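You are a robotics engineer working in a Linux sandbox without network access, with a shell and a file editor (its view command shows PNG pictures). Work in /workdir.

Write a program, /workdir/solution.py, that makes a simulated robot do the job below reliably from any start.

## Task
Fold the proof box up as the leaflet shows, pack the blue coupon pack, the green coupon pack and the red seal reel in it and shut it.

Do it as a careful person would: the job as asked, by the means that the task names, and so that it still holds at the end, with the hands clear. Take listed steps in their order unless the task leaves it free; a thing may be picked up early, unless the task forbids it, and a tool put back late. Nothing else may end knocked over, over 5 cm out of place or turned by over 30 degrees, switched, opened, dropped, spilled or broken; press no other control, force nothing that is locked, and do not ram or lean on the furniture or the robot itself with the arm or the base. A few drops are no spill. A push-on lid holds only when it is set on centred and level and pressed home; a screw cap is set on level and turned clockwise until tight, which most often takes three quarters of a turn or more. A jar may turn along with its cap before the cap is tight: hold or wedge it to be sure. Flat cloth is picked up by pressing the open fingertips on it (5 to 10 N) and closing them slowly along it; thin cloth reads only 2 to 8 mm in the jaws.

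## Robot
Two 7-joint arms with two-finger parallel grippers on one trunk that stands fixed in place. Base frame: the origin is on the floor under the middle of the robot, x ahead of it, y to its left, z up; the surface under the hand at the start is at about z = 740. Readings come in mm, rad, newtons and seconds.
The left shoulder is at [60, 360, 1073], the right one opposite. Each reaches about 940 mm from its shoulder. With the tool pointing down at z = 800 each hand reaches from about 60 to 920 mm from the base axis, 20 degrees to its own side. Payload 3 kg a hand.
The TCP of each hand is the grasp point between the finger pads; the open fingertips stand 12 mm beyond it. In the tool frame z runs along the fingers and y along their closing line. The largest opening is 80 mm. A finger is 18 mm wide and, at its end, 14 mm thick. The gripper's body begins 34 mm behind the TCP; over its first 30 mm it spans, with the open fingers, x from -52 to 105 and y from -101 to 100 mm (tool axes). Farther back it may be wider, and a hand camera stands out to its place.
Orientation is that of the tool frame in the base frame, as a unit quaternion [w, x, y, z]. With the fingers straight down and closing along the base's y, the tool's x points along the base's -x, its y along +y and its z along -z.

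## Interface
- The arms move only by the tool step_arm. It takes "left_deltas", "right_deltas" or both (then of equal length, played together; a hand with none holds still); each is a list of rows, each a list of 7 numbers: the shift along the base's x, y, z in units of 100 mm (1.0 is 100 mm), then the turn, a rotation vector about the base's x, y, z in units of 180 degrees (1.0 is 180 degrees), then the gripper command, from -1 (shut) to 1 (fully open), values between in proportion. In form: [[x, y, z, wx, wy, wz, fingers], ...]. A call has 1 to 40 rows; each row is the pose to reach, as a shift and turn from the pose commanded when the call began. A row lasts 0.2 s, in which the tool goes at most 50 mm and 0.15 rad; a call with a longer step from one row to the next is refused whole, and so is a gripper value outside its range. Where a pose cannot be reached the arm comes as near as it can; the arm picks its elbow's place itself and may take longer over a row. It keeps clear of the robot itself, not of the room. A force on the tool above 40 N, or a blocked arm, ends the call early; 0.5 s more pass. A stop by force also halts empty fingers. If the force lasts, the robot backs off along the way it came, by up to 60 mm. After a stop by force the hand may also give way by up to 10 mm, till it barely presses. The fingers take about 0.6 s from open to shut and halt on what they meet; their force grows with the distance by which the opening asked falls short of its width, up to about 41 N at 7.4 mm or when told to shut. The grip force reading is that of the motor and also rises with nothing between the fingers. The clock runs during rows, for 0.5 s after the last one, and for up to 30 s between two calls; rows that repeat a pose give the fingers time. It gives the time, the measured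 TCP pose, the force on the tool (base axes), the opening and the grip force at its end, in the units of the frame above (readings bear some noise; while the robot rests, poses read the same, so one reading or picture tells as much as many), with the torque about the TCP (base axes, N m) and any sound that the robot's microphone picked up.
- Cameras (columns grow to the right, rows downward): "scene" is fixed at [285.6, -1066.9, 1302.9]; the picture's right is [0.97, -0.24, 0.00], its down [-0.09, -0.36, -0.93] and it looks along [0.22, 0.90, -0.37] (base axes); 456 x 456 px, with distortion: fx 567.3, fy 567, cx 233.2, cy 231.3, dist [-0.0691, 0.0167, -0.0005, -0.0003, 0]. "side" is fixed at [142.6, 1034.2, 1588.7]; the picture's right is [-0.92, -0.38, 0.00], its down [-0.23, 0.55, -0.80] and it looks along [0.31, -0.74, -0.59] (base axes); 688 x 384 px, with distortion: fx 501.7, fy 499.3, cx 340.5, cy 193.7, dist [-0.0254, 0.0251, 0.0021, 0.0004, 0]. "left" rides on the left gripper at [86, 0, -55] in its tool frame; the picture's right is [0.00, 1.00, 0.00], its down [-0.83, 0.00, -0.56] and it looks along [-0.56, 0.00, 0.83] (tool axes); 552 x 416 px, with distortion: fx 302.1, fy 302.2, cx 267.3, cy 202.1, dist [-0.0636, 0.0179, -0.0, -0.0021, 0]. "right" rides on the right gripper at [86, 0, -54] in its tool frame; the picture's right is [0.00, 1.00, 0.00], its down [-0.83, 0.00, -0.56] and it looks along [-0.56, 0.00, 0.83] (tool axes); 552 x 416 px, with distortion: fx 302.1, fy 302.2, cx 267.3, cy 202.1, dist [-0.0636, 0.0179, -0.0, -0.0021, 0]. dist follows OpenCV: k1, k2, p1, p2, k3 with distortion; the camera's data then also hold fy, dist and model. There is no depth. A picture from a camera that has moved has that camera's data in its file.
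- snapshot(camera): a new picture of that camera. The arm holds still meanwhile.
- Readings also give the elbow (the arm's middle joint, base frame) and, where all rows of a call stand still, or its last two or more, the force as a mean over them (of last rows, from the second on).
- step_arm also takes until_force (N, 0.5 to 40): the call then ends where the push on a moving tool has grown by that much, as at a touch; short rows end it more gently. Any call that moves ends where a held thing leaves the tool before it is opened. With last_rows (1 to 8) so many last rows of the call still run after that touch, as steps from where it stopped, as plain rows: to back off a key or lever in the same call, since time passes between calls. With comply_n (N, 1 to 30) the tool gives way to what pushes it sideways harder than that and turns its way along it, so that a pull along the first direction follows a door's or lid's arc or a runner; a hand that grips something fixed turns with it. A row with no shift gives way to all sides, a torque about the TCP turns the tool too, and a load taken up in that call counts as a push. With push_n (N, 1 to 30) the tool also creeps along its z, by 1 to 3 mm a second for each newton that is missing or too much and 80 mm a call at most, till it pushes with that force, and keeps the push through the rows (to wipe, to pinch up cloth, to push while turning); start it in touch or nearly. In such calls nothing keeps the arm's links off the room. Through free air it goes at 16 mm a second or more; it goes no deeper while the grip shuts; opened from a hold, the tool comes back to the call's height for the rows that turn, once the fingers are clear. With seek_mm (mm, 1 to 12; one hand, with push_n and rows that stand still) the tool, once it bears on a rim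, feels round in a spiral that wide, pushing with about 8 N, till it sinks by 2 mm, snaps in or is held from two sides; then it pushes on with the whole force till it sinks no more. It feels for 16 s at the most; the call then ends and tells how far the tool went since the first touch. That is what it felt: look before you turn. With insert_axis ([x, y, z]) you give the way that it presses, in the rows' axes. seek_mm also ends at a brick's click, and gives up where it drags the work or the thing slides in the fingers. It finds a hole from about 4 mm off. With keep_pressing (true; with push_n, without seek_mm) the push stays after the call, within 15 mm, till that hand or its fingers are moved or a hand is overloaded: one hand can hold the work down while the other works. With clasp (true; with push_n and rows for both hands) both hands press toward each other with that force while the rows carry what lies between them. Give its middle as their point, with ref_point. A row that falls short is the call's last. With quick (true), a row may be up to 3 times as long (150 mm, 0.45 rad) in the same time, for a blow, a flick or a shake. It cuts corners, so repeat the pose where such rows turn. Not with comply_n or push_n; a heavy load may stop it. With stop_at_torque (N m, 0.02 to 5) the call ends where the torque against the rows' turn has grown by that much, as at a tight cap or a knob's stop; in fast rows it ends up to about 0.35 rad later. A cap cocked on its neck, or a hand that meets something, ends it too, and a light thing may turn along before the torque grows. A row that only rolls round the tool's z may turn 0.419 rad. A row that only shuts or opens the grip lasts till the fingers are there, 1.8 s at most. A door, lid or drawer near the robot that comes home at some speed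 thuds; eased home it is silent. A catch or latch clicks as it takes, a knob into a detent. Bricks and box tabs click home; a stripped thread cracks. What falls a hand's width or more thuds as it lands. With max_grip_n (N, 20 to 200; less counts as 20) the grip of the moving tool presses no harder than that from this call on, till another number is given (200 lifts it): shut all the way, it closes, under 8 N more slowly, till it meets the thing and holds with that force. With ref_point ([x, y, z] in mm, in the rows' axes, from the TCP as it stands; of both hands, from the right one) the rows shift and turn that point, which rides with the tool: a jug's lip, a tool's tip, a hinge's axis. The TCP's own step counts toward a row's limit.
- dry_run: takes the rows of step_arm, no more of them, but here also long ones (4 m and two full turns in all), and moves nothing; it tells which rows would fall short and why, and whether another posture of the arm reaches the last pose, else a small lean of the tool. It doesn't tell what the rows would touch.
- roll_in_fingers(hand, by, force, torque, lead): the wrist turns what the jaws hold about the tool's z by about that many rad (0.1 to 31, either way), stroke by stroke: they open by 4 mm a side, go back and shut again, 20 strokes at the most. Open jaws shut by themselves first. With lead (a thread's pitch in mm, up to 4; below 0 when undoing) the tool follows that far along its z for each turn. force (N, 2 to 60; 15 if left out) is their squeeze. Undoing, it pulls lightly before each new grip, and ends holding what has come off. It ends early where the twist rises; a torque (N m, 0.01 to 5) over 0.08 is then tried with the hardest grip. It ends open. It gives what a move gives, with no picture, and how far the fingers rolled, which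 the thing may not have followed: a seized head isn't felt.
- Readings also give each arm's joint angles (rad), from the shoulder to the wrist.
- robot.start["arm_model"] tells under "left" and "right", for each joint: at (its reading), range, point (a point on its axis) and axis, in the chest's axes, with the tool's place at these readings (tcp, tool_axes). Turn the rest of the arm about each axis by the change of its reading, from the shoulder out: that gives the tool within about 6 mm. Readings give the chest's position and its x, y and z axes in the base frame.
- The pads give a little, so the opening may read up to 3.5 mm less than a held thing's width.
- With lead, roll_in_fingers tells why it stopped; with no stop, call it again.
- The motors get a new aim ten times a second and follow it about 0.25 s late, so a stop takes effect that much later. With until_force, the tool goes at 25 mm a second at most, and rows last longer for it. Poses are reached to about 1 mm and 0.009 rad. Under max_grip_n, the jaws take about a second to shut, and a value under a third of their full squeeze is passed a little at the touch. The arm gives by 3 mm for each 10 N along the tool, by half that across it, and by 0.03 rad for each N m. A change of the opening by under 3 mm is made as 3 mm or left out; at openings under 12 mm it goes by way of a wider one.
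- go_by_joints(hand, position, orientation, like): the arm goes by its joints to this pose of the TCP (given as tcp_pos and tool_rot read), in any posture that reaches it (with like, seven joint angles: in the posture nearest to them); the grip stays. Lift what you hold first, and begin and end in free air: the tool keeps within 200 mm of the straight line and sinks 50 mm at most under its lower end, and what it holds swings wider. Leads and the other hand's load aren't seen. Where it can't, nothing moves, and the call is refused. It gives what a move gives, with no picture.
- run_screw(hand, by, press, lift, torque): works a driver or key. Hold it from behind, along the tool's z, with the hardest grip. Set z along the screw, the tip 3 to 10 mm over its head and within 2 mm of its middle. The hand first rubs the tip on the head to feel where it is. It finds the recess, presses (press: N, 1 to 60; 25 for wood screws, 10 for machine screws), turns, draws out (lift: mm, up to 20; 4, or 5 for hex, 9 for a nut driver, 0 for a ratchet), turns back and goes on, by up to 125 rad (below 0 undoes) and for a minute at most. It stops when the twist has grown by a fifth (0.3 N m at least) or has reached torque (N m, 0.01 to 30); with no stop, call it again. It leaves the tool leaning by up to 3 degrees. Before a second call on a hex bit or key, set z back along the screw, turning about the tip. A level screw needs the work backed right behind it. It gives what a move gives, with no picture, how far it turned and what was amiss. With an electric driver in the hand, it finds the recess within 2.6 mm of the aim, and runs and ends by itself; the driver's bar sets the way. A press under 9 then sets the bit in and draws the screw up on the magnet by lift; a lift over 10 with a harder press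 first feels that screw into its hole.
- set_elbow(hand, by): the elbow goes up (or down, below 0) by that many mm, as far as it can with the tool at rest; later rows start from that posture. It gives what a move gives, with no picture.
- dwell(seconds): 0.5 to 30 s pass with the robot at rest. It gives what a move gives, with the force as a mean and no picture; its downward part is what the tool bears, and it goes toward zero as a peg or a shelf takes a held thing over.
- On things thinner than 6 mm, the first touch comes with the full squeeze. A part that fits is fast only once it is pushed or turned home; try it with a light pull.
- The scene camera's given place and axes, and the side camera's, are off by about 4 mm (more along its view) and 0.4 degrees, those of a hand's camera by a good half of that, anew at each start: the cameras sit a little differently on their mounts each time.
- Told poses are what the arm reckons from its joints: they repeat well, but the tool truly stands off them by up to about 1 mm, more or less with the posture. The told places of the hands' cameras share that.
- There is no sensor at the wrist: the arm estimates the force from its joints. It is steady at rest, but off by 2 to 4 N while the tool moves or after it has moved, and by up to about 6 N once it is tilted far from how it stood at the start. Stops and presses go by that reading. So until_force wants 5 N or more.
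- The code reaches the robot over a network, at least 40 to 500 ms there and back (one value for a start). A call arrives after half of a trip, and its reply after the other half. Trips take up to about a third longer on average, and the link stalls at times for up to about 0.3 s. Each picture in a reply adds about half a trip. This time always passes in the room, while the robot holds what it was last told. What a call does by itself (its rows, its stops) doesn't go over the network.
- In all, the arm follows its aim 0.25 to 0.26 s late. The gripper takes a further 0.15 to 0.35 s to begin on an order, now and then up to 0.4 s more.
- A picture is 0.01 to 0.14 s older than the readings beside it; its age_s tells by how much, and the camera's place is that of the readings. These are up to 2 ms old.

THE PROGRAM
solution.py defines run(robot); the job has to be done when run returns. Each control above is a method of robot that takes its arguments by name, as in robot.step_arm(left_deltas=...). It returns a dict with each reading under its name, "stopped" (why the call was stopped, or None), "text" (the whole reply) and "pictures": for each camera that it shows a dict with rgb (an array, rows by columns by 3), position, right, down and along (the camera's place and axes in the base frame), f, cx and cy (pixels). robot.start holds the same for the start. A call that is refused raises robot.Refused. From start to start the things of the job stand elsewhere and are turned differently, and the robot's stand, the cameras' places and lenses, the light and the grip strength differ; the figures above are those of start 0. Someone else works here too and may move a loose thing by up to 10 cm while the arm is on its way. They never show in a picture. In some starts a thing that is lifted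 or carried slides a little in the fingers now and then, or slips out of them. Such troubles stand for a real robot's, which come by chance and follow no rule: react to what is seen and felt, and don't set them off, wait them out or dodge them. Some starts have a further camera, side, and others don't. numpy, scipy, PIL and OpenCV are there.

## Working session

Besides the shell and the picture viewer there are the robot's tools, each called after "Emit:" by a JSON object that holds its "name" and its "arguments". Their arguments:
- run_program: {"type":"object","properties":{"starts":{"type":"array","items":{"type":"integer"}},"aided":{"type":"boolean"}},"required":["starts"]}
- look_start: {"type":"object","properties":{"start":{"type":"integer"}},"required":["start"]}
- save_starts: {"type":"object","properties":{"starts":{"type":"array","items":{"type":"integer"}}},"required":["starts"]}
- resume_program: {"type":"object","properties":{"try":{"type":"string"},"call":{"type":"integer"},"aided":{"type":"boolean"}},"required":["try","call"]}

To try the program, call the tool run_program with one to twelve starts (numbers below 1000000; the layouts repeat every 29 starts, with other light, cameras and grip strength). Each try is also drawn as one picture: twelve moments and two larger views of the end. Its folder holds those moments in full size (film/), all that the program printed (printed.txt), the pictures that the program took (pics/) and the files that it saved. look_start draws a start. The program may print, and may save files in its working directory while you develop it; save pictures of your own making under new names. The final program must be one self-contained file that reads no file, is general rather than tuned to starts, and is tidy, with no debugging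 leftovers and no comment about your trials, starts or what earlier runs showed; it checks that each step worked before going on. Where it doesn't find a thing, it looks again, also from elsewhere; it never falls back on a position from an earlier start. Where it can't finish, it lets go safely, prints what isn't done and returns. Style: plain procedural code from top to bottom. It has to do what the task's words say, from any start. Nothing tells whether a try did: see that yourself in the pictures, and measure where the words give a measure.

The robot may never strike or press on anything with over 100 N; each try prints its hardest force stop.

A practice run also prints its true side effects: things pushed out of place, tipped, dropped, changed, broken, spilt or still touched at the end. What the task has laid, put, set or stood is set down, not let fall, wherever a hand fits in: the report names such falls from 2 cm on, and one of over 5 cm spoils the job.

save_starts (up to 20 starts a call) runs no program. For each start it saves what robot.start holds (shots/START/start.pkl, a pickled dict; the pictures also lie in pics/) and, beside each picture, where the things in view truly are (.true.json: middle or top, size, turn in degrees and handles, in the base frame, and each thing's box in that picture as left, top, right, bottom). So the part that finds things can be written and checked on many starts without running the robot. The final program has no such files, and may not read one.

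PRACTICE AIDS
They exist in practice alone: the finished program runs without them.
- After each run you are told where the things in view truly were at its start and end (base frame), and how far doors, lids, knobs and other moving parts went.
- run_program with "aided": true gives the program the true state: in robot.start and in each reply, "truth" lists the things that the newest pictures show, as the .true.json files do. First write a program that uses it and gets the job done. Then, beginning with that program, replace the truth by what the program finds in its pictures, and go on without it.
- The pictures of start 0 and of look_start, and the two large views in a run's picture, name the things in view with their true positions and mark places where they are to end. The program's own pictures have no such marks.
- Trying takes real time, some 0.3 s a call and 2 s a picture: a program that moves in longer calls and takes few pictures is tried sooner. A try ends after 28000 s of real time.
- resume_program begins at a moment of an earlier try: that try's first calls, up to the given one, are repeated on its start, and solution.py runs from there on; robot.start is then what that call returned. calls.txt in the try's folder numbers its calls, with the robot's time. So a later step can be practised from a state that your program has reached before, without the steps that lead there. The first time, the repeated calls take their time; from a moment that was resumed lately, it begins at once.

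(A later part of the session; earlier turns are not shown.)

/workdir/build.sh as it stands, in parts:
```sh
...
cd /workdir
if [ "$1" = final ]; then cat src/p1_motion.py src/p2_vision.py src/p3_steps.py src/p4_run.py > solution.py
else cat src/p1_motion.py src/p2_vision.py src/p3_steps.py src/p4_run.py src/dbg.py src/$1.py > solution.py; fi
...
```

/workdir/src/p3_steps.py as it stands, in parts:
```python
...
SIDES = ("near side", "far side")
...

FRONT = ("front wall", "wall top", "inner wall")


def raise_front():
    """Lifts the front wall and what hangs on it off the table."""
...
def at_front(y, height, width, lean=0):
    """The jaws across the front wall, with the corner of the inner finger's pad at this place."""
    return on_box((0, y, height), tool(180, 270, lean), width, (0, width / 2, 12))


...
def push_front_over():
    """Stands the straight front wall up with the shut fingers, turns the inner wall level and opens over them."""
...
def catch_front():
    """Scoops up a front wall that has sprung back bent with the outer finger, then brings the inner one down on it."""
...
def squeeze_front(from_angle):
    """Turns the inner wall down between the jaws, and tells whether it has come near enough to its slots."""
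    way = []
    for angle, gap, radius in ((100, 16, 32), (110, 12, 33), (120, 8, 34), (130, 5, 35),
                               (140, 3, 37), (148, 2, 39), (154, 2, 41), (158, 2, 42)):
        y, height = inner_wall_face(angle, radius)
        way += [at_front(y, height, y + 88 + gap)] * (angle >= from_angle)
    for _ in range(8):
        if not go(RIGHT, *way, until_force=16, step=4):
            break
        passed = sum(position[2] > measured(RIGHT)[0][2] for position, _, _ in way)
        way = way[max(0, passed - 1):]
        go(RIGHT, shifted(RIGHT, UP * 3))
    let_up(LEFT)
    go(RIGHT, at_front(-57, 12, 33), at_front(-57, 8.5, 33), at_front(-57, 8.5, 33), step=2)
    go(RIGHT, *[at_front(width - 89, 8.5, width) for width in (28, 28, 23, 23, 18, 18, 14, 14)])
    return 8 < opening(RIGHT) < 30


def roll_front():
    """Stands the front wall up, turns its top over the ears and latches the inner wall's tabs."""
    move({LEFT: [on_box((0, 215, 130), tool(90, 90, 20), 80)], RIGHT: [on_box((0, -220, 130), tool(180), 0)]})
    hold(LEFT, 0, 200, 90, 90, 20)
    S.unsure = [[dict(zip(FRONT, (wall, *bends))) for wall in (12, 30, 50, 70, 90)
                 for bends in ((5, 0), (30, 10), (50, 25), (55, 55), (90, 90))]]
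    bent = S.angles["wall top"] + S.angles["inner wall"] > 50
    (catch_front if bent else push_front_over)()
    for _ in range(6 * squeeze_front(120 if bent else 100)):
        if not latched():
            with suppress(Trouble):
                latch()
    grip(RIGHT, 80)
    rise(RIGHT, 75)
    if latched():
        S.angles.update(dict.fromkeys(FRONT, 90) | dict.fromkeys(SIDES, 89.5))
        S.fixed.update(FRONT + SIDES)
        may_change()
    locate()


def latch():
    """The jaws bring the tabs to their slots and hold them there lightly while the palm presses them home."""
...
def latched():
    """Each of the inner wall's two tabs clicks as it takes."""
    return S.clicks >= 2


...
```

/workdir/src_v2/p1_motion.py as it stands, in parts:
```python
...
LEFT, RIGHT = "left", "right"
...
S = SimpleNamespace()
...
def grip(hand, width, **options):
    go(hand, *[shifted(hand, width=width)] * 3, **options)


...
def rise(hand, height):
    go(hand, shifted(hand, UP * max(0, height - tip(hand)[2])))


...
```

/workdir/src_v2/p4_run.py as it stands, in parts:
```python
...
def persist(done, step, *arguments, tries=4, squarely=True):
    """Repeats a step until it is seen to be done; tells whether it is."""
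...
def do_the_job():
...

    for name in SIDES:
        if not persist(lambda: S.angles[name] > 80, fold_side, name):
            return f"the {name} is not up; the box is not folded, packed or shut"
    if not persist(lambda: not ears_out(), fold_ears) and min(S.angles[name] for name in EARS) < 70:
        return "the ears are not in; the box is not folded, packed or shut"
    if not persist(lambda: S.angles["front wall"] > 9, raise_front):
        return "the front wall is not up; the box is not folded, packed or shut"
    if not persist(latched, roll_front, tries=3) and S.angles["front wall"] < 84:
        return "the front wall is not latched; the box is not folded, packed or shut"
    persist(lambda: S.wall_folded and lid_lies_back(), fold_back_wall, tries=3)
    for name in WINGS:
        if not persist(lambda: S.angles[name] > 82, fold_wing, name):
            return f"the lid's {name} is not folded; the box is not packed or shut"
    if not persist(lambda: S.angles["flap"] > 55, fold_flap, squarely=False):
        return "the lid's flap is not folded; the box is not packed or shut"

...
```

Emit:
{"name": "resume_program", "arguments": {"try": "runs/125_start130", "call": 201, "aided": true}}

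```text
start 130: the program ran to its end; ended at 413 s after 34 calls; force stops 0; side effects: none; picture: runs/135_start130/film.png
truly, at the start (base frame, mm): proof box middle [497.0, -33.0, 741.0], turned -29.0 degrees; blue coupon pack middle [480.0, 397.0, 750.0], turned 120.0 degrees; proof box inside top [498.0, -31.0, 743.0], turned -29.0 degrees; green coupon pack middle [646.0, 411.0, 750.0], turned -151.0 degrees; red seal reel middle [464.0, -294.0, 751.0], turned -19.0 degrees; proof box right side middle [598.0, -89.0, 741.0], turned to 0.0 degrees (shut 90.0, open 0.0); proof box right front ear middle [543.0, -187.0, 741.0], turned to -0.0 degrees (shut 90.0, open 0.0); proof box right back ear middle [652.0, 7.0, 741.0], turned to 0.0 degrees (shut 90.0, open 0.0); proof box front wall middle [443.0, -130.0, 741.0], turned to -0.0 degrees (shut 90.0, open 0.0); proof box wall top middle [430.0, -153.0, 741.0], turned to -0.0 degrees (shut 90.0, open 0.0); proof box inner wall middle [417.0, -177.0, 741.0], turned to 0.0 degrees (shut 90.0, open 0.0); proof box back wall middle [551.0, 64.0, 741.0], turned to -0.0 degrees (shut 90.0, open 0.0); proof box right lid wing middle [697.0, 107.0, 741.0], turned to 0.0 degrees (shut 90.0, open 0.0); proof box lid flap middle [652.0, 244.0, 741.0], turned to 0.0 degrees (shut 90.0, open 0.0); proof box left lid wing middle [512.0, 210.0, 741.0], turned to 0.0 degrees (shut 90.0, open 0.0); proof box left side middle [396.0, 24.0, 741.0], turned to 0.0 degrees (shut 90.0, open 0.0)
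truly, at the end (base frame, mm): proof box middle [510.0, -109.0, 742.0], turned -2.0 degrees; blue coupon pack middle [480.0, 397.0, 750.0], turned 120.0 degrees; proof box inside top [510.0, -107.0, 743.0], turned -2.0 degrees; green coupon pack middle [646.0, 411.0, 750.0], turned -151.0 degrees; red seal reel middle [464.0, -396.0, 751.0], turned -22.0 degrees; proof box wall top middle [508.0, -192.0, 790.0], turned to 88.7 degrees (shut 90.0, open 0.0); proof box inner wall middle [508.0, -188.0, 766.0], turned to 90.4 degrees (shut 90.0, open 0.0); proof box front wall middle [508.0, -196.0, 766.0], turned to 89.4 degrees (shut 90.0, open 0.0); proof box right front ear middle [571.0, -194.0, 766.0], turned to 89.6 degrees (shut 90.0, open 0.0); proof box right side middle [602.0, -112.0, 766.0], turned to 89.2 degrees (shut 90.0, open 0.0); proof box lid middle [517.0, 107.0, 741.0], turned to 0.0 degrees (shut 90.0, open 0.0); proof box left side middle [419.0, -106.0, 766.0], turned to 89.2 degrees (shut 90.0, open 0.0); proof box right back ear middle [578.0, -30.0, 766.0], turned to 94.2 degrees (shut 90.0, open 0.0); proof box right lid wing middle [622.0, 107.0, 742.0], turned to 0.2 degrees (shut 90.0, open 0.0); proof box lid flap middle [520.0, 208.0, 742.0], turned to 0.2 degrees (shut 90.0, open 0.0); proof box back wall middle [514.0, 2.0, 742.0], turned to -0.0 degrees (shut 90.0, open 0.0)
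truly, parts that move: proof box right side turns from 90 (shut) to 0 (open) degrees: 0 at the start, 0 to 90.1 on the way, 89.2 at the end; proof box right front ear turns from 90 (shut) to 0 (open) degrees: -0 at the start, -0 to 92.8 on the way, 89.6 at the end; proof box right back ear turns from 90 (shut) to 0 (open) degrees: 0 at the start, 0 to 94.9 on the way, 94.2 at the end; proof box front wall turns from 90 (shut) to 0 (open) degrees: -0 at the start, -0 to 90.1 on the way, 89.4 at the end; proof box wall top turns from 90 (shut) to 0 (open) degrees: -0 at the start, -0 to 97.5 on the way, 88.7 at the end; proof box inner wall turns from 90 (shut) to 0 (open) degrees: 0 at the start, 0 to 108.5 on the way, 90.4 at the end; proof box back wall turns from 90 (shut) to 0 (open) degrees: -0 at the start, -0.1 to 0.4 on the way, -0 at the end; proof box right lid wing turns from 90 (shut) to 0 (open) degrees: 0 at the start, 0 to 0.2 on the way, 0.2 at the end
RESULT True fw=89 iw=90 lfe=90 ls=89 rbe=94 rfe=90 rs=89 wt=89
```

```bash
cd /workdir && cut -c1-200 runs/135_start130/dbg.txt | head -30
```

```text
#204 locate: [ 508.6 -109.9   -1.8] err [-1.  -0.3 -0.2] | fw=48 wt=57 iw=19 ns=87 fs=88 | TRUE fw=49 iw=21 lfe=83 ls=86 rbe=95 rfe=85 rs=87 wt=55
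  fine 211 L1135  fw=49.0 iw=20.7 lfe=83.3 rbe=94.9 rfe=84.7 wt=55.1 | tip [   0.1 -101.7   75.3] w 79.9 0.1 [-0.4  1.2 -0.3] clicks 0
  fine 213 L1136  fw=87.8 iw=20.7 lfe=91.9 ls=83.8 rfe=89.5 wt=53.9 | tip [ -0.4 -58.6  63.4] w 79.9 0.1 [-0.2 -3.4 -0.7] clicks 0
  fine 215 L1137  fw=90.1 iw=22.4 lfe=95.4 ls=84.9 rfe=92.8 wt=61.3 | tip [ -0.6 -68.6  47.9] w 43.9 0.7 [ 0.3 -1.6 -1.4] clicks 0
  fine 217 L1148  fw=89.2 iw=56.8 lfe=89.6 ls=90.1 rfe=89.6 rs=90.1 wt=97.5 | tip [ -0.  -74.9  13.9] w 27.7 0.7 [0.2 3.  3.1] clicks 0
  fine 220 L1154  fw=88.4 iw=53.1 lfe=89.5 ls=90.0 rfe=89.5 rs=90.0 wt=96.5 | tip [  0.6 -73.4  10.1] w 33.0 2.3 [ 0.3 -0.1  2.3] clicks 0
  fine 222 L1155  fw=89.1 iw=98.0 lfe=89.5 ls=88.3 rfe=89.6 wt=73.5 | tip [  0.1 -81.5   9.9] w 15.5 7.7 [0.4 2.2 0.7] clicks 0
  #226 [398] roll_front/latch/traced stopped in row 9 (right hand): the force on the tool changed by as much as was asked; the commanded  heard: click, click ('r', [506.0, -192.0, 760.0], [-0.1, 0.9, 
  #233 go_by_joints right 
#235 roll_front: [ 509.7 -109.6   -1.9] err [-0.7 -0.7 -0.3] |  | TRUE fw=89 iw=90 lfe=90 ls=89 rfe=90 rs=89 wt=89
RESULT True fw=89 iw=90 lfe=90 ls=89 rbe=94 rfe=90 rs=89 wt=89
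```

```bash
cd /workdir && python3 - <<'EOF'
p='src/p3_steps.py'; s=open(p).read()
old=s[s.index('    bent = S.angles["wall top"] + S.angles["inner wall"] > 50'):s.index('    grip(RIGHT, 80)\n    rise(RIGHT, 75)')]
new='''    if S.angles["wall top"] + S.angles["inner wall"] > 50:
        catch_front()
        near_slots = squeeze_front(120)
    else:
        push_front_over()
        near_slots = squeeze_front(100)
    for _ in range(5):
        if near_slots and not latched():
            with suppress(Trouble):
                latch()
'''
s=s.replace(old,new)
s=s.replace('''        way += [at_front(y, height, y + 88 + gap)] * (angle >= from_angle)
''','''        if angle >= from_angle:
            way.append(at_front(y, height, y + 88 + gap))
''')
s=s.replace('''    S.unsure = [[dict(zip(FRONT, (wall, *bends))) for wall in (12, 30, 50, 70, 90)
                 for bends in ((5, 0), (30, 10), (50, 25), (55, 55), (90, 90))]]
''','''    S.unsure = [FRONT_STATES]
''')
s=s.replace('''FRONT = ("front wall", "wall top", "inner wall")
''','''FRONT = ("front wall", "wall top", "inner wall")
FRONT_STATES = [dict(zip(FRONT, (wall, *bends))) for wall in (12, 30, 50, 70, 90)
                for bends in ((5, 0), (30, 10), (50, 25), (55, 55), (90, 90))]
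''')
s=s.replace('''S.angles.update(dict.fromkeys(FRONT, 90) | dict.fromkeys(SIDES, 89.5))''','''S.angles.update(dict.fromkeys(FRONT + SIDES, 89.5))''')
open(p,'w').write(s)
p='src/p4_run.py'; s=open(p).read()
s=s.replace('persist(latched, roll_front, tries=3)','persist(latched, roll_front)')
open(p,'w').write(s)
EOF
./build.sh t2
```

```text
(no output)
```

Emit:
{"name": "run_program", "arguments": {"starts": [140,141,142,143,144,145,146,147,148,149,150,151], "aided": true}}

```text
start 140: the program ran to its end; ended at 731 s after 453 calls; force stops 0; side effects: none; picture: runs/136_start140/film.png
truly, at the start (base frame, mm): proof box middle [457.0, -14.0, 741.0], turned 3.0 degrees; blue coupon pack middle [438.0, 463.0, 750.0], turned 38.0 degrees; proof box inside top [457.0, -12.0, 743.0], turned 3.0 degrees; green coupon pack middle [585.0, 456.0, 750.0], turned -105.0 degrees; red seal reel middle [471.0, -294.0, 751.0], turned 42.0 degrees; proof box right front ear middle [579.0, -119.0, 741.0], turned to -0.0 degrees (shut 90.0, open 0.0); proof box right side middle [573.0, -7.0, 741.0], turned to 0.0 degrees (shut 90.0, open 0.0); proof box right lid wing middle [550.0, 211.0, 741.0], turned to 0.0 degrees (shut 90.0, open 0.0); proof box lid flap middle [439.0, 303.0, 741.0], turned to 0.0 degrees (shut 90.0, open 0.0); proof box front wall middle [464.0, -125.0, 741.0], turned to -0.0 degrees (shut 90.0, open 0.0); proof box wall top middle [465.0, -152.0, 741.0], turned to -0.0 degrees (shut 90.0, open 0.0); proof box inner wall middle [467.0, -179.0, 741.0], turned to 0.0 degrees (shut 90.0, open 0.0); proof box lid middle [445.0, 202.0, 741.0], turned to 0.0 degrees (shut 90.0, open 0.0); proof box right back ear middle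 [566.0, 103.0, 741.0], turned to 0.0 degrees (shut 90.0, open 0.0); proof box left lid wing middle [339.0, 199.0, 741.0], turned to 0.0 degrees (shut 90.0, open 0.0); proof box back wall middle [451.0, 97.0, 741.0], turned to -0.0 degrees (shut 90.0, open 0.0)
truly, at the end (base frame, mm): proof box middle [513.0, -119.0, 741.0], turned 0.0 degrees; blue coupon pack middle [528.0, -75.0, 753.0], turned 0.0 degrees; proof box inside top [513.0, -117.0, 743.0], turned 0.0 degrees; green coupon pack middle [539.0, -145.0, 753.0], turned -1.0 degrees; red seal reel middle [459.0, -136.0, 754.0], turned 41.0 degrees; proof box wall top middle [512.0, -202.0, 790.0], turned to 87.4 degrees (shut 90.0, open 0.0); proof box lid middle [513.0, -111.0, 790.0], turned to 92.5 degrees (shut 90.0, open 0.0); proof box lid flap middle [512.0, -194.0, 770.0], turned to 87.1 degrees (shut 90.0, open 0.0); proof box inner wall middle [512.0, -198.0, 766.0], turned to 91.7 degrees (shut 90.0, open 0.0); proof box front wall middle [512.0, -205.0, 766.0], turned to 89.4 degrees (shut 90.0, open 0.0); proof box right front ear middle [575.0, -202.0, 766.0], turned to 89.6 degrees (shut 90.0, open 0.0); proof box right lid wing middle [600.0, -115.0, 771.0], turned to 89.1 degrees (shut 90.0, open 0.0); proof box left front ear middle [450.0, -202.0, 766.0], turned to 89.6 degrees (shut 90.0, open 0.0); proof box right side middle [605.0, -119.0, 766.0], turned to 89.2 degrees (shut 90.0, open 0.0); proof box left lid wing middle [425.0, -114.0, 771.0], turned to 87.7 degrees (shut 90.0, open 0.0); proof box left side middle [421.0, -118.0, 766.0], turned to 89.2 degrees (shut 90.0, open 0.0)
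truly, parts that move: proof box right front ear turns from 90 (shut) to 0 (open) degrees: -0 at the start, -27.9 to 145.1 on the way, 89.6 at the end; proof box right side turns from 90 (shut) to 0 (open) degrees: 0 at the start, 0 to 146.6 on the way, 89.2 at the end; proof box right lid wing turns from 90 (shut) to 0 (open) degrees: 0 at the start, 0 to 152.1 on the way, 89.1 at the end; proof box lid flap turns from 90 (shut) to 0 (open) degrees: 0 at the start, 0 to 115.3 on the way, 87.1 at the end; proof box front wall turns from 90 (shut) to 0 (open) degrees: -0 at the start, -0 to 91 on the way, 89.4 at the end; proof box wall top turns from 90 (shut) to 0 (open) degrees: -0 at the start, -0 to 97 on the way, 87.4 at the end; proof box inner wall turns from 90 (shut) to 0 (open) degrees: 0 at the start, 0 to 107.8 on the way, 91.7 at the end; proof box lid turns from 90 (shut) to 0 (open) degrees: 0 at the start, -0.2 to 92.5 on the way, 92.5 at the end
RESULT None

start 141: the program ran to its end; ended at 746 s after 457 calls; force stops 0; side effects: none; picture: runs/136_start141/film.png
truly, at the start (base frame, mm): proof box middle [434.0, -100.0, 741.0], turned -10.0 degrees; blue coupon pack middle [366.0, 428.0, 750.0], turned -10.0 degrees; proof box inside top [435.0, -98.0, 743.0], turned -10.0 degrees; green coupon pack middle [599.0, 350.0, 750.0], turned -179.0 degrees; red seal reel middle [557.0, -405.0, 751.0], turned 161.0 degrees; proof box right front ear middle [528.0, -231.0, 741.0], turned to -0.0 degrees (shut 90.0, open 0.0); proof box right side middle [548.0, -120.0, 741.0], turned to 0.0 degrees (shut 90.0, open 0.0); leaflet middle [775.0, 12.0, 873.0], turned -83.0 degrees; proof box front wall middle [415.0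, -209.0, 741.0], turned to -0.0 degrees (shut 90.0, open 0.0); proof box wall top middle [410.0, -236.0, 741.0], turned to -0.0 degrees (shut 90.0, open 0.0); proof box inner wall middle [405.0, -262.0, 741.0], turned to 0.0 degrees (shut 90.0, open 0.0); proof box right back ear middle [567.0, -12.0, 741.0], turned to 0.0 degrees (shut 90.0, open 0.0); proof box lid flap middle [490.0, 212.0, 741.0], turned to 0.0 degrees (shut 90.0, open 0.0); proof box right lid wing middle [577.0, 97.0, 741.0], turned to 0.0 degrees (shut 90.0, open 0.0); proof box lid middle [472.0, 113.0, 741.0], turned to 0.0 degrees (shut 90.0, open 0.0); proof box back wall middle [454.0, 9.0, 741.0], turned to -0.0 degrees (shut 90.0, open 0.0)
truly, at the end (base frame, mm): proof box middle [463.0, -116.0, 741.0], turned -1.0 degrees; blue coupon pack middle [478.0, -74.0, 753.0], turned -1.0 degrees; proof box inside top [463.0, -114.0, 743.0], turned -1.0 degrees; green coupon pack middle [490.0, -142.0, 753.0], turned 179.0 degrees; red seal reel middle [409.0, -132.0, 754.0], turned 157.0 degrees; proof box wall top middle [461.0, -199.0, 790.0], turned to 88.9 degrees (shut 90.0, open 0.0); proof box lid middle [463.0, -108.0, 789.0], turned to 92.6 degrees (shut 90.0, open 0.0); proof box lid flap middle [461.0, -191.0, 770.0], turned to 86.9 degrees (shut 90.0, open 0.0); proof box inner wall middle [461.0, -195.0, 766.0], turned to 90.3 degrees (shut 90.0, open 0.0); proof box front wall middle [461.0, -202.0, 766.0], turned to 89.4 degrees (shut 90.0, open 0.0); proof box right front ear middle [524.0, -200.0, 766.0], turned to 89.6 degrees (shut 90.0, open 0.0); proof box right lid wing middle [550.0, -113.0, 771.0], turned to 88.8 degrees (shut 90.0, open 0.0); proof box right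 side middle [555.0, -117.0, 766.0], turned to 89.2 degrees (shut 90.0, open 0.0); proof box left front ear middle [399.0, -198.0, 766.0], turned to 89.6 degrees (shut 90.0, open 0.0); proof box left lid wing middle [375.0, -110.0, 771.0], turned to 88.1 degrees (shut 90.0, open 0.0); proof box left side middle [371.0, -114.0, 766.0], turned to 89.2 degrees (shut 90.0, open 0.0)
truly, parts that move: proof box right front ear turns from 90 (shut) to 0 (open) degrees: -0 at the start, -27.9 to 144.2 on the way, 89.6 at the end; proof box right side turns from 90 (shut) to 0 (open) degrees: 0 at the start, 0 to 146.5 on the way, 89.2 at the end; proof box front wall turns from 90 (shut) to 0 (open) degrees: -0 at the start, -0 to 91.6 on the way, 89.4 at the end; proof box wall top turns from 90 (shut) to 0 (open) degrees: -0 at the start, -0 to 97.3 on the way, 88.9 at the end; proof box inner wall turns from 90 (shut) to 0 (open) degrees: 0 at the start, 0 to 109.9 on the way, 90.3 at the end; proof box right back ear turns from 90 (shut) to 0 (open) degrees: 0 at the start, -27.9 to 162 on the way, 89.4 at the end; proof box lid flap turns from 90 (shut) to 0 (open) degrees: 0 at the start, 0 to 119.2 on the way, 86.9 at the end; proof box right lid wing turns from 90 (shut) to 0 (open) degrees: 0 at the start, 0 to 152 on the way, 88.8 at the end
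RESULT None

start 142: the program ran to its end; ended at 882 s after 467 calls; force stops 0; side effects: none; picture: runs/136_start142/film.png
truly, at the start (base frame, mm): proof box middle [654.0, -23.0, 741.0], turned 2.0 degrees; blue coupon pack middle [647.0, 391.0, 750.0], turned -117.0 degrees; proof box inside top [654.0, -21.0, 743.0], turned 2.0 degrees; green coupon pack middle [755.0, 369.0, 750.0], turned 123.0 degrees; red seal reel middle [597.0, -346.0, 751.0], turned 148.0 degrees; proof box left front ear middle [541.0, -139.0, 741.0], turned to -0.0 degrees (shut 90.0, open 0.0); proof box lid flap middle [645.0, 294.0, 741.0], turned to 0.0 degrees (shut 90.0, open 0.0); proof box inner wall middle [658.0, -188.0, 741.0], turned to 0.0 degrees (shut 90.0, open 0.0); proof box wall top middle [658.0, -161.0, 741.0], turned to -0.0 degrees (shut 90.0, open 0.0); proof box left lid wing middle [542.0, 193.0, 741.0], turned to 0.0 degrees (shut 90.0, open 0.0); proof box front wall middle [657.0, -134.0, 741.0], turned to -0.0 degrees (shut 90.0, open 0.0); proof box lid middle [648.0, 193.0, 741.0], turned to 0.0 degrees (shut 90.0, open 0.0); proof box left side middle [538.0, -26.0, 741.0], turned to 0.0 degrees (shut 90.0, open 0.0); proof box right lid wing middle [754.0, 199.0, 741.0], turned to 0.0 degrees (shut 90.0, open 0.0); proof box left back ear middle [535.0, 84.0, 741.0], turned to 0.0 degrees (shut 90.0, open 0.0); proof box back wall middle [651.0, 88.0, 741.0], turned to -0.0 degrees (shut 90.0, open 0.0)
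truly, at the end (base frame, mm): proof box middle [581.0, -116.0, 741.0], turned -1.0 degrees; blue coupon pack middle [596.0, -73.0, 753.0], turned 179.0 degrees; proof box inside top [581.0, -114.0, 743.0], turned -1.0 degrees; green coupon pack middle [605.0, -144.0, 753.0], turned 179.0 degrees; red seal reel middle [527.0, -134.0, 754.0], turned 150.0 degrees; proof box wall top middle [580.0, -200.0, 790.0], turned to 89.0 degrees (shut 90.0, open 0.0); proof box lid middle [581.0, -109.0, 789.0], turned to 92.3 degrees (shut 90.0, open 0.0); proof box lid flap middle [580.0, -192.0, 770.0], turned to 87.4 degrees (shut 90.0, open 0.0); proof box inner wall middle [580.0, -196.0, 766.0], turned to 90.2 degrees (shut 90.0, open 0.0); proof box front wall middle [580.0, -203.0, 766.0], turned to 89.4 degrees (shut 90.0, open 0.0); proof box right front ear middle [643.0, -200.0, 766.0], turned to 89.6 degrees (shut 90.0, open 0.0); proof box right lid wing middle [668.0, -114.0, 771.0], turned to 89.1 degrees (shut 90.0, open 0.0); proof box left front ear middle [517.0, -199.0, 766.0], turned to 89.6 degrees (shut 90.0, open 0.0); proof box right side middle [673.0, -117.0, 766.0], turned to 89.2 degrees (shut 90.0, open 0.0); proof box left lid wing middle [494.0, -111.0, 771.0], turned to 88.7 degrees (shut 90.0, open 0.0); proof box left side middle [489.0, -115.0, 766.0], turned to 89.2 degrees (shut 90.0, open 0.0)
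truly, parts that move: proof box left front ear turns from 90 (shut) to 0 (open) degrees: -0 at the start, -22.5 to 142 on the way, 89.6 at the end; proof box lid flap turns from 90 (shut) to 0 (open) degrees: 0 at the start, 0 to 117.5 on the way, 87.4 at the end; proof box inner wall turns from 90 (shut) to 0 (open) degrees: 0 at the start, 0 to 101.7 on the way, 90.2 at the end; proof box wall top turns from 90 (shut) to 0 (open) degrees: -0 at the start, -0 to 97.3 on the way, 89 at the end; proof box left lid wing turns from 90 (shut) to 0 (open) degrees: 0 at the start, 0 to 151.4 on the way, 88.7 at the end; proof box front wall turns from 90 (shut) to 0 (open) degrees: -0 at the start, -0 to 91.9 on the way, 89.4 at the end; proof box lid turns from 90 (shut) to 0 (open) degrees: 0 at the start, -0.1 to 92.3 on the way, 92.3 at the end; proof box left side turns from 90 (shut) to 0 (open) degrees: 0 at the start, 0 to 144.2 on the way, 89.2 at the end
RESULT None

start 143: the program ran to its end; ended at 846 s after 452 calls; force stops 0; side effects: none; picture: runs/136_start143/film.png
truly, at the start (base frame, mm): proof box middle [614.0, -26.0, 741.0], turned 50.0 degrees; blue coupon pack middle [736.0, 325.0, 750.0], turned -136.0 degrees; proof box inside top [612.0, -25.0, 743.0], turned 50.0 degrees; green coupon pack middle [519.0, 465.0, 750.0], turned 172.0 degrees; red seal reel middle [598.0, -354.0, 751.0], turned 96.0 degrees; proof box left side middle [539.0, -115.0, 741.0], turned to 0.0 degrees (shut 90.0, open 0.0); proof box left front ear middle [626.0, -187.0, 741.0], turned to -0.0 degrees (shut 90.0, open 0.0); proof box right lid wing middle [513.0, 195.0, 741.0], turned to 0.0 degrees (shut 90.0, open 0.0); proof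 box left back ear middle [455.0, -44.0, 741.0], turned to 0.0 degrees (shut 90.0, open 0.0); proof box front wall middle [699.0, -98.0, 741.0], turned to -0.0 degrees (shut 90.0, open 0.0); proof box wall top middle [720.0, -115.0, 741.0], turned to -0.0 degrees (shut 90.0, open 0.0); proof box back wall middle [529.0, 45.0, 741.0], turned to -0.0 degrees (shut 90.0, open 0.0); proof box right back ear middle [603.0, 133.0, 741.0], turned to 0.0 degrees (shut 90.0, open 0.0); proof box inner wall middle [740.0, -133.0, 741.0], turned to 0.0 degrees (shut 90.0, open 0.0); proof box lid flap middle [371.0, 177.0, 741.0], turned to 0.0 degrees (shut 90.0, open 0.0); proof box lid middle [448.0, 112.0, 741.0], turned to -0.0 degrees (shut 90.0, open 0.0)
truly, at the end (base frame, mm): proof box middle [569.0, -114.0, 741.0], turned 0.0 degrees; blue coupon pack middle [583.0, -71.0, 753.0], turned -179.0 degrees; proof box inside top [569.0, -113.0, 743.0], turned 0.0 degrees; green coupon pack middle [595.0, -140.0, 753.0], turned -180.0 degrees; red seal reel middle [517.0, -132.0, 754.0], turned 99.0 degrees; proof box wall top middle [569.0, -198.0, 790.0], turned to 87.9 degrees (shut 90.0, open 0.0); proof box lid middle [569.0, -107.0, 789.0], turned to 92.6 degrees (shut 90.0, open 0.0); proof box lid flap middle [569.0, -190.0, 770.0], turned to 87.0 degrees (shut 90.0, open 0.0); proof box inner wall middle [569.0, -194.0, 766.0], turned to 91.2 degrees (shut 90.0, open 0.0); proof box front wall middle [569.0, -201.0, 766.0], turned to 89.4 degrees (shut 90.0, open 0.0); proof box right front ear middle [632.0, -198.0, 766.0], turned to 89.6 degrees (shut 90.0, open 0.0); proof box right lid wing middle [656.0, -110.0, 771.0], turned to 89.1 degrees (shut 90.0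, open 0.0); proof box left front ear middle [506.0, -198.0, 766.0], turned to 89.6 degrees (shut 90.0, open 0.0); proof box right side middle [661.0, -114.0, 766.0], turned to 89.2 degrees (shut 90.0, open 0.0); proof box left lid wing middle [482.0, -110.0, 771.0], turned to 88.8 degrees (shut 90.0, open 0.0); proof box left side middle [477.0, -114.0, 766.0], turned to 89.2 degrees (shut 90.0, open 0.0)
truly, parts that move: proof box left side turns from 90 (shut) to 0 (open) degrees: 0 at the start, 0 to 143.7 on the way, 89.2 at the end; proof box left front ear turns from 90 (shut) to 0 (open) degrees: -0 at the start, -21.4 to 144.1 on the way, 89.6 at the end; proof box right lid wing turns from 90 (shut) to 0 (open) degrees: 0 at the start, 0 to 151.9 on the way, 89.1 at the end; proof box left back ear turns from 90 (shut) to 0 (open) degrees: 0 at the start, -21.3 to 163.6 on the way, 89.4 at the end; proof box front wall turns from 90 (shut) to 0 (open) degrees: -0 at the start, -0 to 91.4 on the way, 89.4 at the end; proof box wall top turns from 90 (shut) to 0 (open) degrees: -0 at the start, -0 to 97.2 on the way, 87.9 at the end; proof box back wall turns from 90 (shut) to 0 (open) degrees: -0 at the start, -0.4 to 90.7 on the way, 87.3 at the end; proof box right back ear turns from 90 (shut) to 0 (open) degrees: 0 at the start, -27.9 to 160.8 on the way, 89.4 at the end
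RESULT None

start 144: the program ran to its end; ended at 980 s after 488 calls; force stops 0; side effects: none; picture: runs/136_start144/film.png
truly, at the start (base frame, mm): proof box middle [550.0, -106.0, 741.0], turned 20.0 degrees; blue coupon pack middle [449.0, 277.0, 750.0], turned -150.0 degrees; proof box inside top [549.0, -105.0, 743.0], turned 20.0 degrees; green coupon pack middle [453.0, 384.0, 750.0], turned 171.0 degrees; red seal reel middle [481.0, -380.0, 751.0], turned -137.0 degrees; proof box wall top middle [596.0, -236.0, 741.0], turned to -0.0 degrees (shut 90.0, open 0.0); proof box front wall middle [587.0, -210.0, 741.0], turned to -0.0 degrees (shut 90.0, open 0.0); proof box inner wall middle [605.0, -262.0, 741.0], turned to 0.0 degrees (shut 90.0, open 0.0); proof box right lid wing middle [575.0, 136.0, 741.0], turned to 0.0 degrees (shut 90.0, open 0.0); proof box left front ear middle [479.0, -251.0, 741.0], turned to -0.0 degrees (shut 90.0, open 0.0); proof box lid flap middle [442.0, 192.0, 741.0], turned to 0.0 degrees (shut 90.0, open 0.0); proof box lid middle [476.0, 97.0, 741.0], turned to 0.0 degrees (shut 90.0, open 0.0); proof box right front ear middle [696.0, -173.0, 741.0], turned to -0.0 degrees (shut 90.0, open 0.0); proof box left side middle [441.0, -145.0, 741.0], turned to 0.0 degrees (shut 90.0, open 0.0); proof box right back ear middle [621.0, 37.0, 741.0], turned to 0.0 degrees (shut 90.0, open 0.0); leaflet middle [826.0, -185.0, 873.0], turned -77.0 degrees
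truly, at the end (base frame, mm): proof box middle [494.0, -111.0, 741.0], turned 1.0 degrees; blue coupon pack middle [508.0, -68.0, 753.0], turned -179.0 degrees; proof box inside top [494.0, -109.0, 743.0], turned 1.0 degrees; green coupon pack middle [521.0, -138.0, 753.0], turned -180.0 degrees; red seal reel middle [441.0, -132.0, 754.0], turned -137.0 degrees; proof box wall top middle [495.0, -195.0, 790.0], turned to 88.8 degrees (shut 90.0, open 0.0); proof box lid middle [494.0, -104.0, 790.0], turned to 92.6 degrees (shut 90.0, open 0.0); proof box lid flap middle [495.0, -186.0, 770.0], turned to 87.0 degrees (shut 90.0, open 0.0); proof box inner wall middle [495.0, -191.0, 766.0], turned to 90.4 degrees (shut 90.0, open 0.0); proof box front wall middle [495.0, -198.0, 766.0], turned to 89.4 degrees (shut 90.0, open 0.0); proof box right front ear middle [558.0, -194.0, 766.0], turned to 89.6 degrees (shut 90.0, open 0.0); proof box right lid wing middle [582.0, -106.0, 771.0], turned to 89.1 degrees (shut 90.0, open 0.0); proof box left front ear middle [433.0, -195.0, 766.0], turned to 89.6 degrees (shut 90.0, open 0.0); proof box right side middle [586.0, -110.0, 766.0], turned to 89.2 degrees (shut 90.0, open 0.0); proof box left lid wing middle [407.0, -108.0, 771.0], turned to 89.1 degrees (shut 90.0, open 0.0); proof box left side middle [403.0, -112.0, 766.0], turned to 89.2 degrees (shut 90.0, open 0.0)
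truly, parts that move: proof box wall top turns from 90 (shut) to 0 (open) degrees: -0 at the start, -0 to 97.2 on the way, 88.8 at the end; proof box front wall turns from 90 (shut) to 0 (open) degrees: -0 at the start, -0 to 91.4 on the way, 89.4 at the end; proof box inner wall turns from 90 (shut) to 0 (open) degrees: 0 at the start, 0 to 107.6 on the way, 90.4 at the end; proof box right lid wing turns from 90 (shut) to 0 (open) degrees: 0 at the start, 0 to 151.5 on the way, 89.1 at the end; proof box left front ear turns from 90 (shut) to 0 (open) degrees: -0 at the start, -21.2 to 143.6 on the way, 89.6 at the end; proof box lid flap turns from 90 (shut) to 0 (open) degrees: 0 at the start, 0 to 120 on the way, 87 at the end; proof box lid turns from 90 (shut) to 0 (open) degrees: 0 at the start, -0.2 to 92.6 on the way, 92.6 at the end; proof box right front ear turns from 90 (shut) to 0 (open) degrees: -0 at the start, -25.9 to 144.5 on the way, 89.6 at the end
RESULT None

start 145: the program ran to its end; ended at 784 s after 460 calls; force stops 0; side effects: none; picture: runs/136_start145/film.png
truly, at the start (base frame, mm): proof box middle [574.0, 47.0, 741.0], turned -25.0 degrees; blue coupon pack middle [465.0, 379.0, 750.0], turned 57.0 degrees; proof box inside top [574.0, 48.0, 743.0], turned -25.0 degrees; green coupon pack middle [727.0, 391.0, 750.0], turned 135.0 degrees; red seal reel middle [532.0, -254.0, 751.0], turned -31.0 degrees; proof box wall top middle [515.0, -78.0, 741.0], turned to -0.0 degrees (shut 90.0, open 0.0); proof box inner wall middle [504.0, -103.0, 741.0], turned to 0.0 degrees (shut 90.0, open 0.0); proof box front wall middle [527.0, -54.0, 741.0], turned to -0.0 degrees (shut 90.0, open 0.0); proof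 box left lid wing middle [571.0, 290.0, 741.0], turned to 0.0 degrees (shut 90.0, open 0.0); proof box right front ear middle [630.0, -104.0, 741.0], turned to -0.0 degrees (shut 90.0, open 0.0); proof box left front ear middle [421.0, -6.0, 741.0], turned to -0.0 degrees (shut 90.0, open 0.0); proof box left back ear middle [516.0, 195.0, 741.0], turned to 0.0 degrees (shut 90.0, open 0.0); proof box lid middle [666.0, 242.0, 741.0], turned to 0.0 degrees (shut 90.0, open 0.0); proof box lid flap middle [709.0, 334.0, 741.0], turned to 0.0 degrees (shut 90.0, open 0.0); proof box right side middle [678.0, -3.0, 741.0], turned to 0.0 degrees (shut 90.0, open 0.0); proof box left side middle [469.0, 96.0, 741.0], turned to 0.0 degrees (shut 90.0, open 0.0)
truly, at the end (base frame, mm): proof box middle [565.0, -123.0, 741.0], turned -1.0 degrees; blue coupon pack middle [581.0, -81.0, 753.0], turned -1.0 degrees; proof box inside top [565.0, -121.0, 743.0], turned -1.0 degrees; green coupon pack middle [591.0, -150.0, 753.0], turned 179.0 degrees; red seal reel middle [512.0, -139.0, 754.0], turned -30.0 degrees; proof box wall top middle [564.0, -207.0, 790.0], turned to 89.5 degrees (shut 90.0, open 0.0); proof box lid middle [566.0, -116.0, 789.0], turned to 92.7 degrees (shut 90.0, open 0.0); proof box lid flap middle [564.0, -198.0, 770.0], turned to 86.9 degrees (shut 90.0, open 0.0); proof box inner wall middle [564.0, -203.0, 766.0], turned to 89.7 degrees (shut 90.0, open 0.0); proof box front wall middle [564.0, -210.0, 766.0], turned to 89.4 degrees (shut 90.0, open 0.0); proof box right front ear middle [627.0, -208.0, 766.0], turned to 89.6 degrees (shut 90.0, open 0.0); proof box right lid wing middle [653.0, -121.0, 771.0], turned to 88.8 degrees (shut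 90.0, open 0.0); proof box left front ear middle [501.0, -205.0, 766.0], turned to 89.6 degrees (shut 90.0, open 0.0); proof box right side middle [657.0, -125.0, 766.0], turned to 89.2 degrees (shut 90.0, open 0.0); proof box left lid wing middle [478.0, -118.0, 771.0], turned to 88.1 degrees (shut 90.0, open 0.0); proof box left side middle [474.0, -122.0, 766.0], turned to 89.2 degrees (shut 90.0, open 0.0)
truly, parts that move: proof box wall top turns from 90 (shut) to 0 (open) degrees: -0 at the start, -0 to 97.1 on the way, 89.5 at the end; proof box inner wall turns from 90 (shut) to 0 (open) degrees: 0 at the start, 0 to 105.7 on the way, 89.7 at the end; proof box front wall turns from 90 (shut) to 0 (open) degrees: -0 at the start, -0 to 92.1 on the way, 89.4 at the end; proof box left lid wing turns from 90 (shut) to 0 (open) degrees: 0 at the start, 0 to 150.2 on the way, 88.1 at the end; proof box right front ear turns from 90 (shut) to 0 (open) degrees: -0 at the start, -27.9 to 142.5 on the way, 89.6 at the end; proof box left front ear turns from 90 (shut) to 0 (open) degrees: -0 at the start, -12.7 to 143.3 on the way, 89.6 at the end; proof box left back ear turns from 90 (shut) to 0 (open) degrees: 0 at the start, -12.7 to 161.5 on the way, 89.4 at the end; proof box lid turns from 90 (shut) to 0 (open) degrees: 0 at the start, -0.2 to 92.7 on the way, 92.7 at the end
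RESULT None

start 146: the program ran to its end; ended at 906 s after 505 calls; force stops 1, the hardest at 40 N; side effects: none; picture: runs/136_start146/film.png
truly, at the start (base frame, mm): proof box middle [389.0, 32.0, 741.0], turned 3.0 degrees; blue coupon pack middle [322.0, 469.0, 750.0], turned -134.0 degrees; proof box inside top [389.0, 34.0, 743.0], turned 3.0 degrees; green coupon pack middle [633.0, 329.0, 750.0], turned 9.0 degrees; red seal reel middle [572.0, -326.0, 751.0], turned 156.0 degrees; proof box right lid wing middle [482.0, 257.0, 741.0], turned to 0.0 degrees (shut 90.0, open 0.0); proof box lid middle [377.0, 248.0, 741.0], turned to 0.0 degrees (shut 90.0, open 0.0); proof box lid flap middle [372.0, 349.0, 741.0], turned to 0.0 degrees (shut 90.0, open 0.0); proof box right back ear middle [498.0, 149.0, 741.0], turned to 0.0 degrees (shut 90.0, open 0.0); proof box back wall middle [383.0, 143.0, 741.0], turned to -0.0 degrees (shut 90.0, open 0.0); proof box right front ear middle [511.0, -74.0, 741.0], turned to -0.0 degrees (shut 90.0, open 0.0); proof box left lid wing middle [272.0, 245.0, 741.0], turned to 0.0 degrees (shut 90.0, open 0.0); leaflet middle [756.0, 55.0, 873.0], turned -99.0 degrees; proof box left back ear middle [268.0, 136.0, 741.0], turned to 0.0 degrees (shut 90.0, open 0.0); proof box right side middle [505.0, 39.0, 741.0], turned to 0.0 degrees (shut 90.0, open 0.0); proof box inner wall middle [398.0, -133.0, 741.0], turned to 0.0 degrees (shut 90.0, open 0.0)
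truly, at the end (base frame, mm): proof box middle [451.0, -116.0, 741.0], turned 0.0 degrees; blue coupon pack middle [465.0, -74.0, 753.0], turned -180.0 degrees; proof box inside top [451.0, -114.0, 743.0], turned 0.0 degrees; green coupon pack middle [477.0, -143.0, 753.0], turned 1.0 degrees; red seal reel middle [398.0, -134.0, 754.0], turned 158.0 degrees; proof box wall top middle [451.0, -199.0, 790.0], turned to 89.5 degrees (shut 90.0, open 0.0); proof box lid middle [451.0, -109.0, 789.0], turned to 92.7 degrees (shut 90.0, open 0.0); proof box lid flap middle [451.0, -191.0, 770.0], turned to 86.9 degrees (shut 90.0, open 0.0); proof box inner wall middle [451.0, -195.0, 766.0], turned to 89.6 degrees (shut 90.0, open 0.0); proof box front wall middle [451.0, -203.0, 766.0], turned to 89.4 degrees (shut 90.0, open 0.0); proof box right front ear middle [514.0, -199.0, 766.0], turned to 89.6 degrees (shut 90.0, open 0.0); proof box right lid wing middle [538.0, -111.0, 771.0], turned to 88.7 degrees (shut 90.0, open 0.0); proof box left front ear middle [389.0, -199.0, 766.0], turned to 89.6 degrees (shut 90.0, open 0.0); proof box right side middle [543.0, -115.0, 766.0], turned to 89.2 degrees (shut 90.0, open 0.0); proof box left lid wing middle [363.0, -112.0, 771.0], turned to 88.6 degrees (shut 90.0, open 0.0); proof box left side middle [359.0, -116.0, 766.0], turned to 89.2 degrees (shut 90.0, open 0.0)
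truly, parts that move: proof box right lid wing turns from 90 (shut) to 0 (open) degrees: 0 at the start, 0 to 151.9 on the way, 88.7 at the end; proof box lid turns from 90 (shut) to 0 (open) degrees: 0 at the start, -0.1 to 92.7 on the way, 92.7 at the end; proof box lid flap turns from 90 (shut) to 0 (open) degrees: 0 at the start, 0 to 119.1 on the way, 86.9 at the end; proof box right back ear turns from 90 (shut) to 0 (open) degrees: 0 at the start, -26 to 161.3 on the way, 89.4 at the end; proof box back wall turns from 90 (shut) to 0 (open) degrees: -0 at the start, -0.6 to 90.7 on the way, 87.3 at the end; proof box right front ear turns from 90 (shut) to 0 (open) degrees: -0 at the start, -26 to 142.5 on the way, 89.6 at the end; proof box left lid wing turns from 90 (shut) to 0 (open) degrees: 0 at the start, 0 to 151.5 on the way, 88.6 at the end; proof box left back ear turns from 90 (shut) to 0 (open) degrees: 0 at the start, -21.1 to 162 on the way, 89.4 at the end
RESULT None

start 147: the program ran to its end; ended at 861 s after 462 calls; force stops 2, the hardest at 40 N; side effects: none; picture: runs/136_start147/film.png
truly, at the start (base frame, mm): proof box middle [470.0, -186.0, 741.0], turned -17.0 degrees; blue coupon pack middle [452.0, 268.0, 750.0], turned -103.0 degrees; proof box inside top [470.0, -185.0, 743.0], turned -17.0 degrees; green coupon pack middle [488.0, 413.0, 750.0], turned 143.0 degrees; red seal reel middle [588.0, -457.0, 751.0], turned 93.0 degrees; proof box lid flap middle [561.0, 117.0, 741.0], turned to 0.0 degrees (shut 90.0, open 0.0); proof box right front ear middle [548.0, -327.0, 741.0], turned to -0.0 degrees (shut 90.0, open 0.0); proof box left lid wing middle [432.0, 54.0, 741.0], turned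 to 0.0 degrees (shut 90.0, open 0.0); proof box lid middle [532.0, 21.0, 741.0], turned to 0.0 degrees (shut 90.0, open 0.0); proof box wall top middle [430.0, -319.0, 741.0], turned to -0.0 degrees (shut 90.0, open 0.0); proof box right side middle [581.0, -220.0, 741.0], turned to 0.0 degrees (shut 90.0, open 0.0); proof box inner wall middle [422.0, -344.0, 741.0], turned to 0.0 degrees (shut 90.0, open 0.0); proof box front wall middle [438.0, -292.0, 741.0], turned to -0.0 degrees (shut 90.0, open 0.0); proof box right lid wing middle [634.0, -7.0, 741.0], turned to 0.0 degrees (shut 90.0, open 0.0); proof box left back ear middle [391.0, -47.0, 741.0], turned to 0.0 degrees (shut 90.0, open 0.0); proof box back wall middle [502.0, -80.0, 741.0], turned to -0.0 degrees (shut 90.0, open 0.0)
truly, at the end (base frame, mm): proof box middle [507.0, -117.0, 741.0], turned -2.0 degrees; blue coupon pack middle [521.0, -74.0, 753.0], turned -2.0 degrees; proof box inside top [507.0, -115.0, 743.0], turned -2.0 degrees; green coupon pack middle [533.0, -144.0, 753.0], turned 178.0 degrees; proof box wall top middle [505.0, -200.0, 790.0], turned to 89.0 degrees (shut 90.0, open 0.0); proof box lid middle [507.0, -110.0, 789.0], turned to 92.7 degrees (shut 90.0, open 0.0); proof box lid flap middle [505.0, -192.0, 770.0], turned to 86.9 degrees (shut 90.0, open 0.0); proof box inner wall middle [505.0, -197.0, 766.0], turned to 90.1 degrees (shut 90.0, open 0.0); proof box front wall middle [505.0, -204.0, 766.0], turned to 89.4 degrees (shut 90.0, open 0.0); proof box right front ear middle [567.0, -202.0, 766.0], turned to 89.6 degrees (shut 90.0, open 0.0); proof box right lid wing middle [595.0, -116.0, 771.0], turned to 89.0 degrees (shut 90.0, open 0.0); proof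 box right side middle [599.0, -120.0, 766.0], turned to 89.2 degrees (shut 90.0, open 0.0); proof box left front ear middle [442.0, -198.0, 766.0], turned to 89.6 degrees (shut 90.0, open 0.0); proof box left lid wing middle [420.0, -110.0, 771.0], turned to 88.4 degrees (shut 90.0, open 0.0); proof box left side middle [415.0, -114.0, 766.0], turned to 89.2 degrees (shut 90.0, open 0.0); proof box back wall middle [510.0, -29.0, 766.0], turned to 87.3 degrees (shut 90.0, open 0.0)
truly, parts that move: proof box lid flap turns from 90 (shut) to 0 (open) degrees: 0 at the start, 0 to 118.3 on the way, 86.9 at the end; proof box right front ear turns from 90 (shut) to 0 (open) degrees: -0 at the start, -27.4 to 144.4 on the way, 89.6 at the end; proof box left lid wing turns from 90 (shut) to 0 (open) degrees: 0 at the start, 0 to 151.2 on the way, 88.4 at the end; proof box lid turns from 90 (shut) to 0 (open) degrees: 0 at the start, -0.1 to 92.7 on the way, 92.7 at the end; proof box wall top turns from 90 (shut) to 0 (open) degrees: -0 at the start, -0 to 97.3 on the way, 89 at the end; proof box right side turns from 90 (shut) to 0 (open) degrees: 0 at the start, 0 to 145.9 on the way, 89.2 at the end; proof box inner wall turns from 90 (shut) to 0 (open) degrees: 0 at the start, 0 to 108 on the way, 90.1 at the end; proof box front wall turns from 90 (shut) to 0 (open) degrees: -0 at the start, -0.1 to 91.2 on the way, 89.4 at the end
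RESULT None

start 148: the program ran to its end; ended at 853 s after 466 calls; force stops 0; side effects: none; picture: runs/136_start148/film.png
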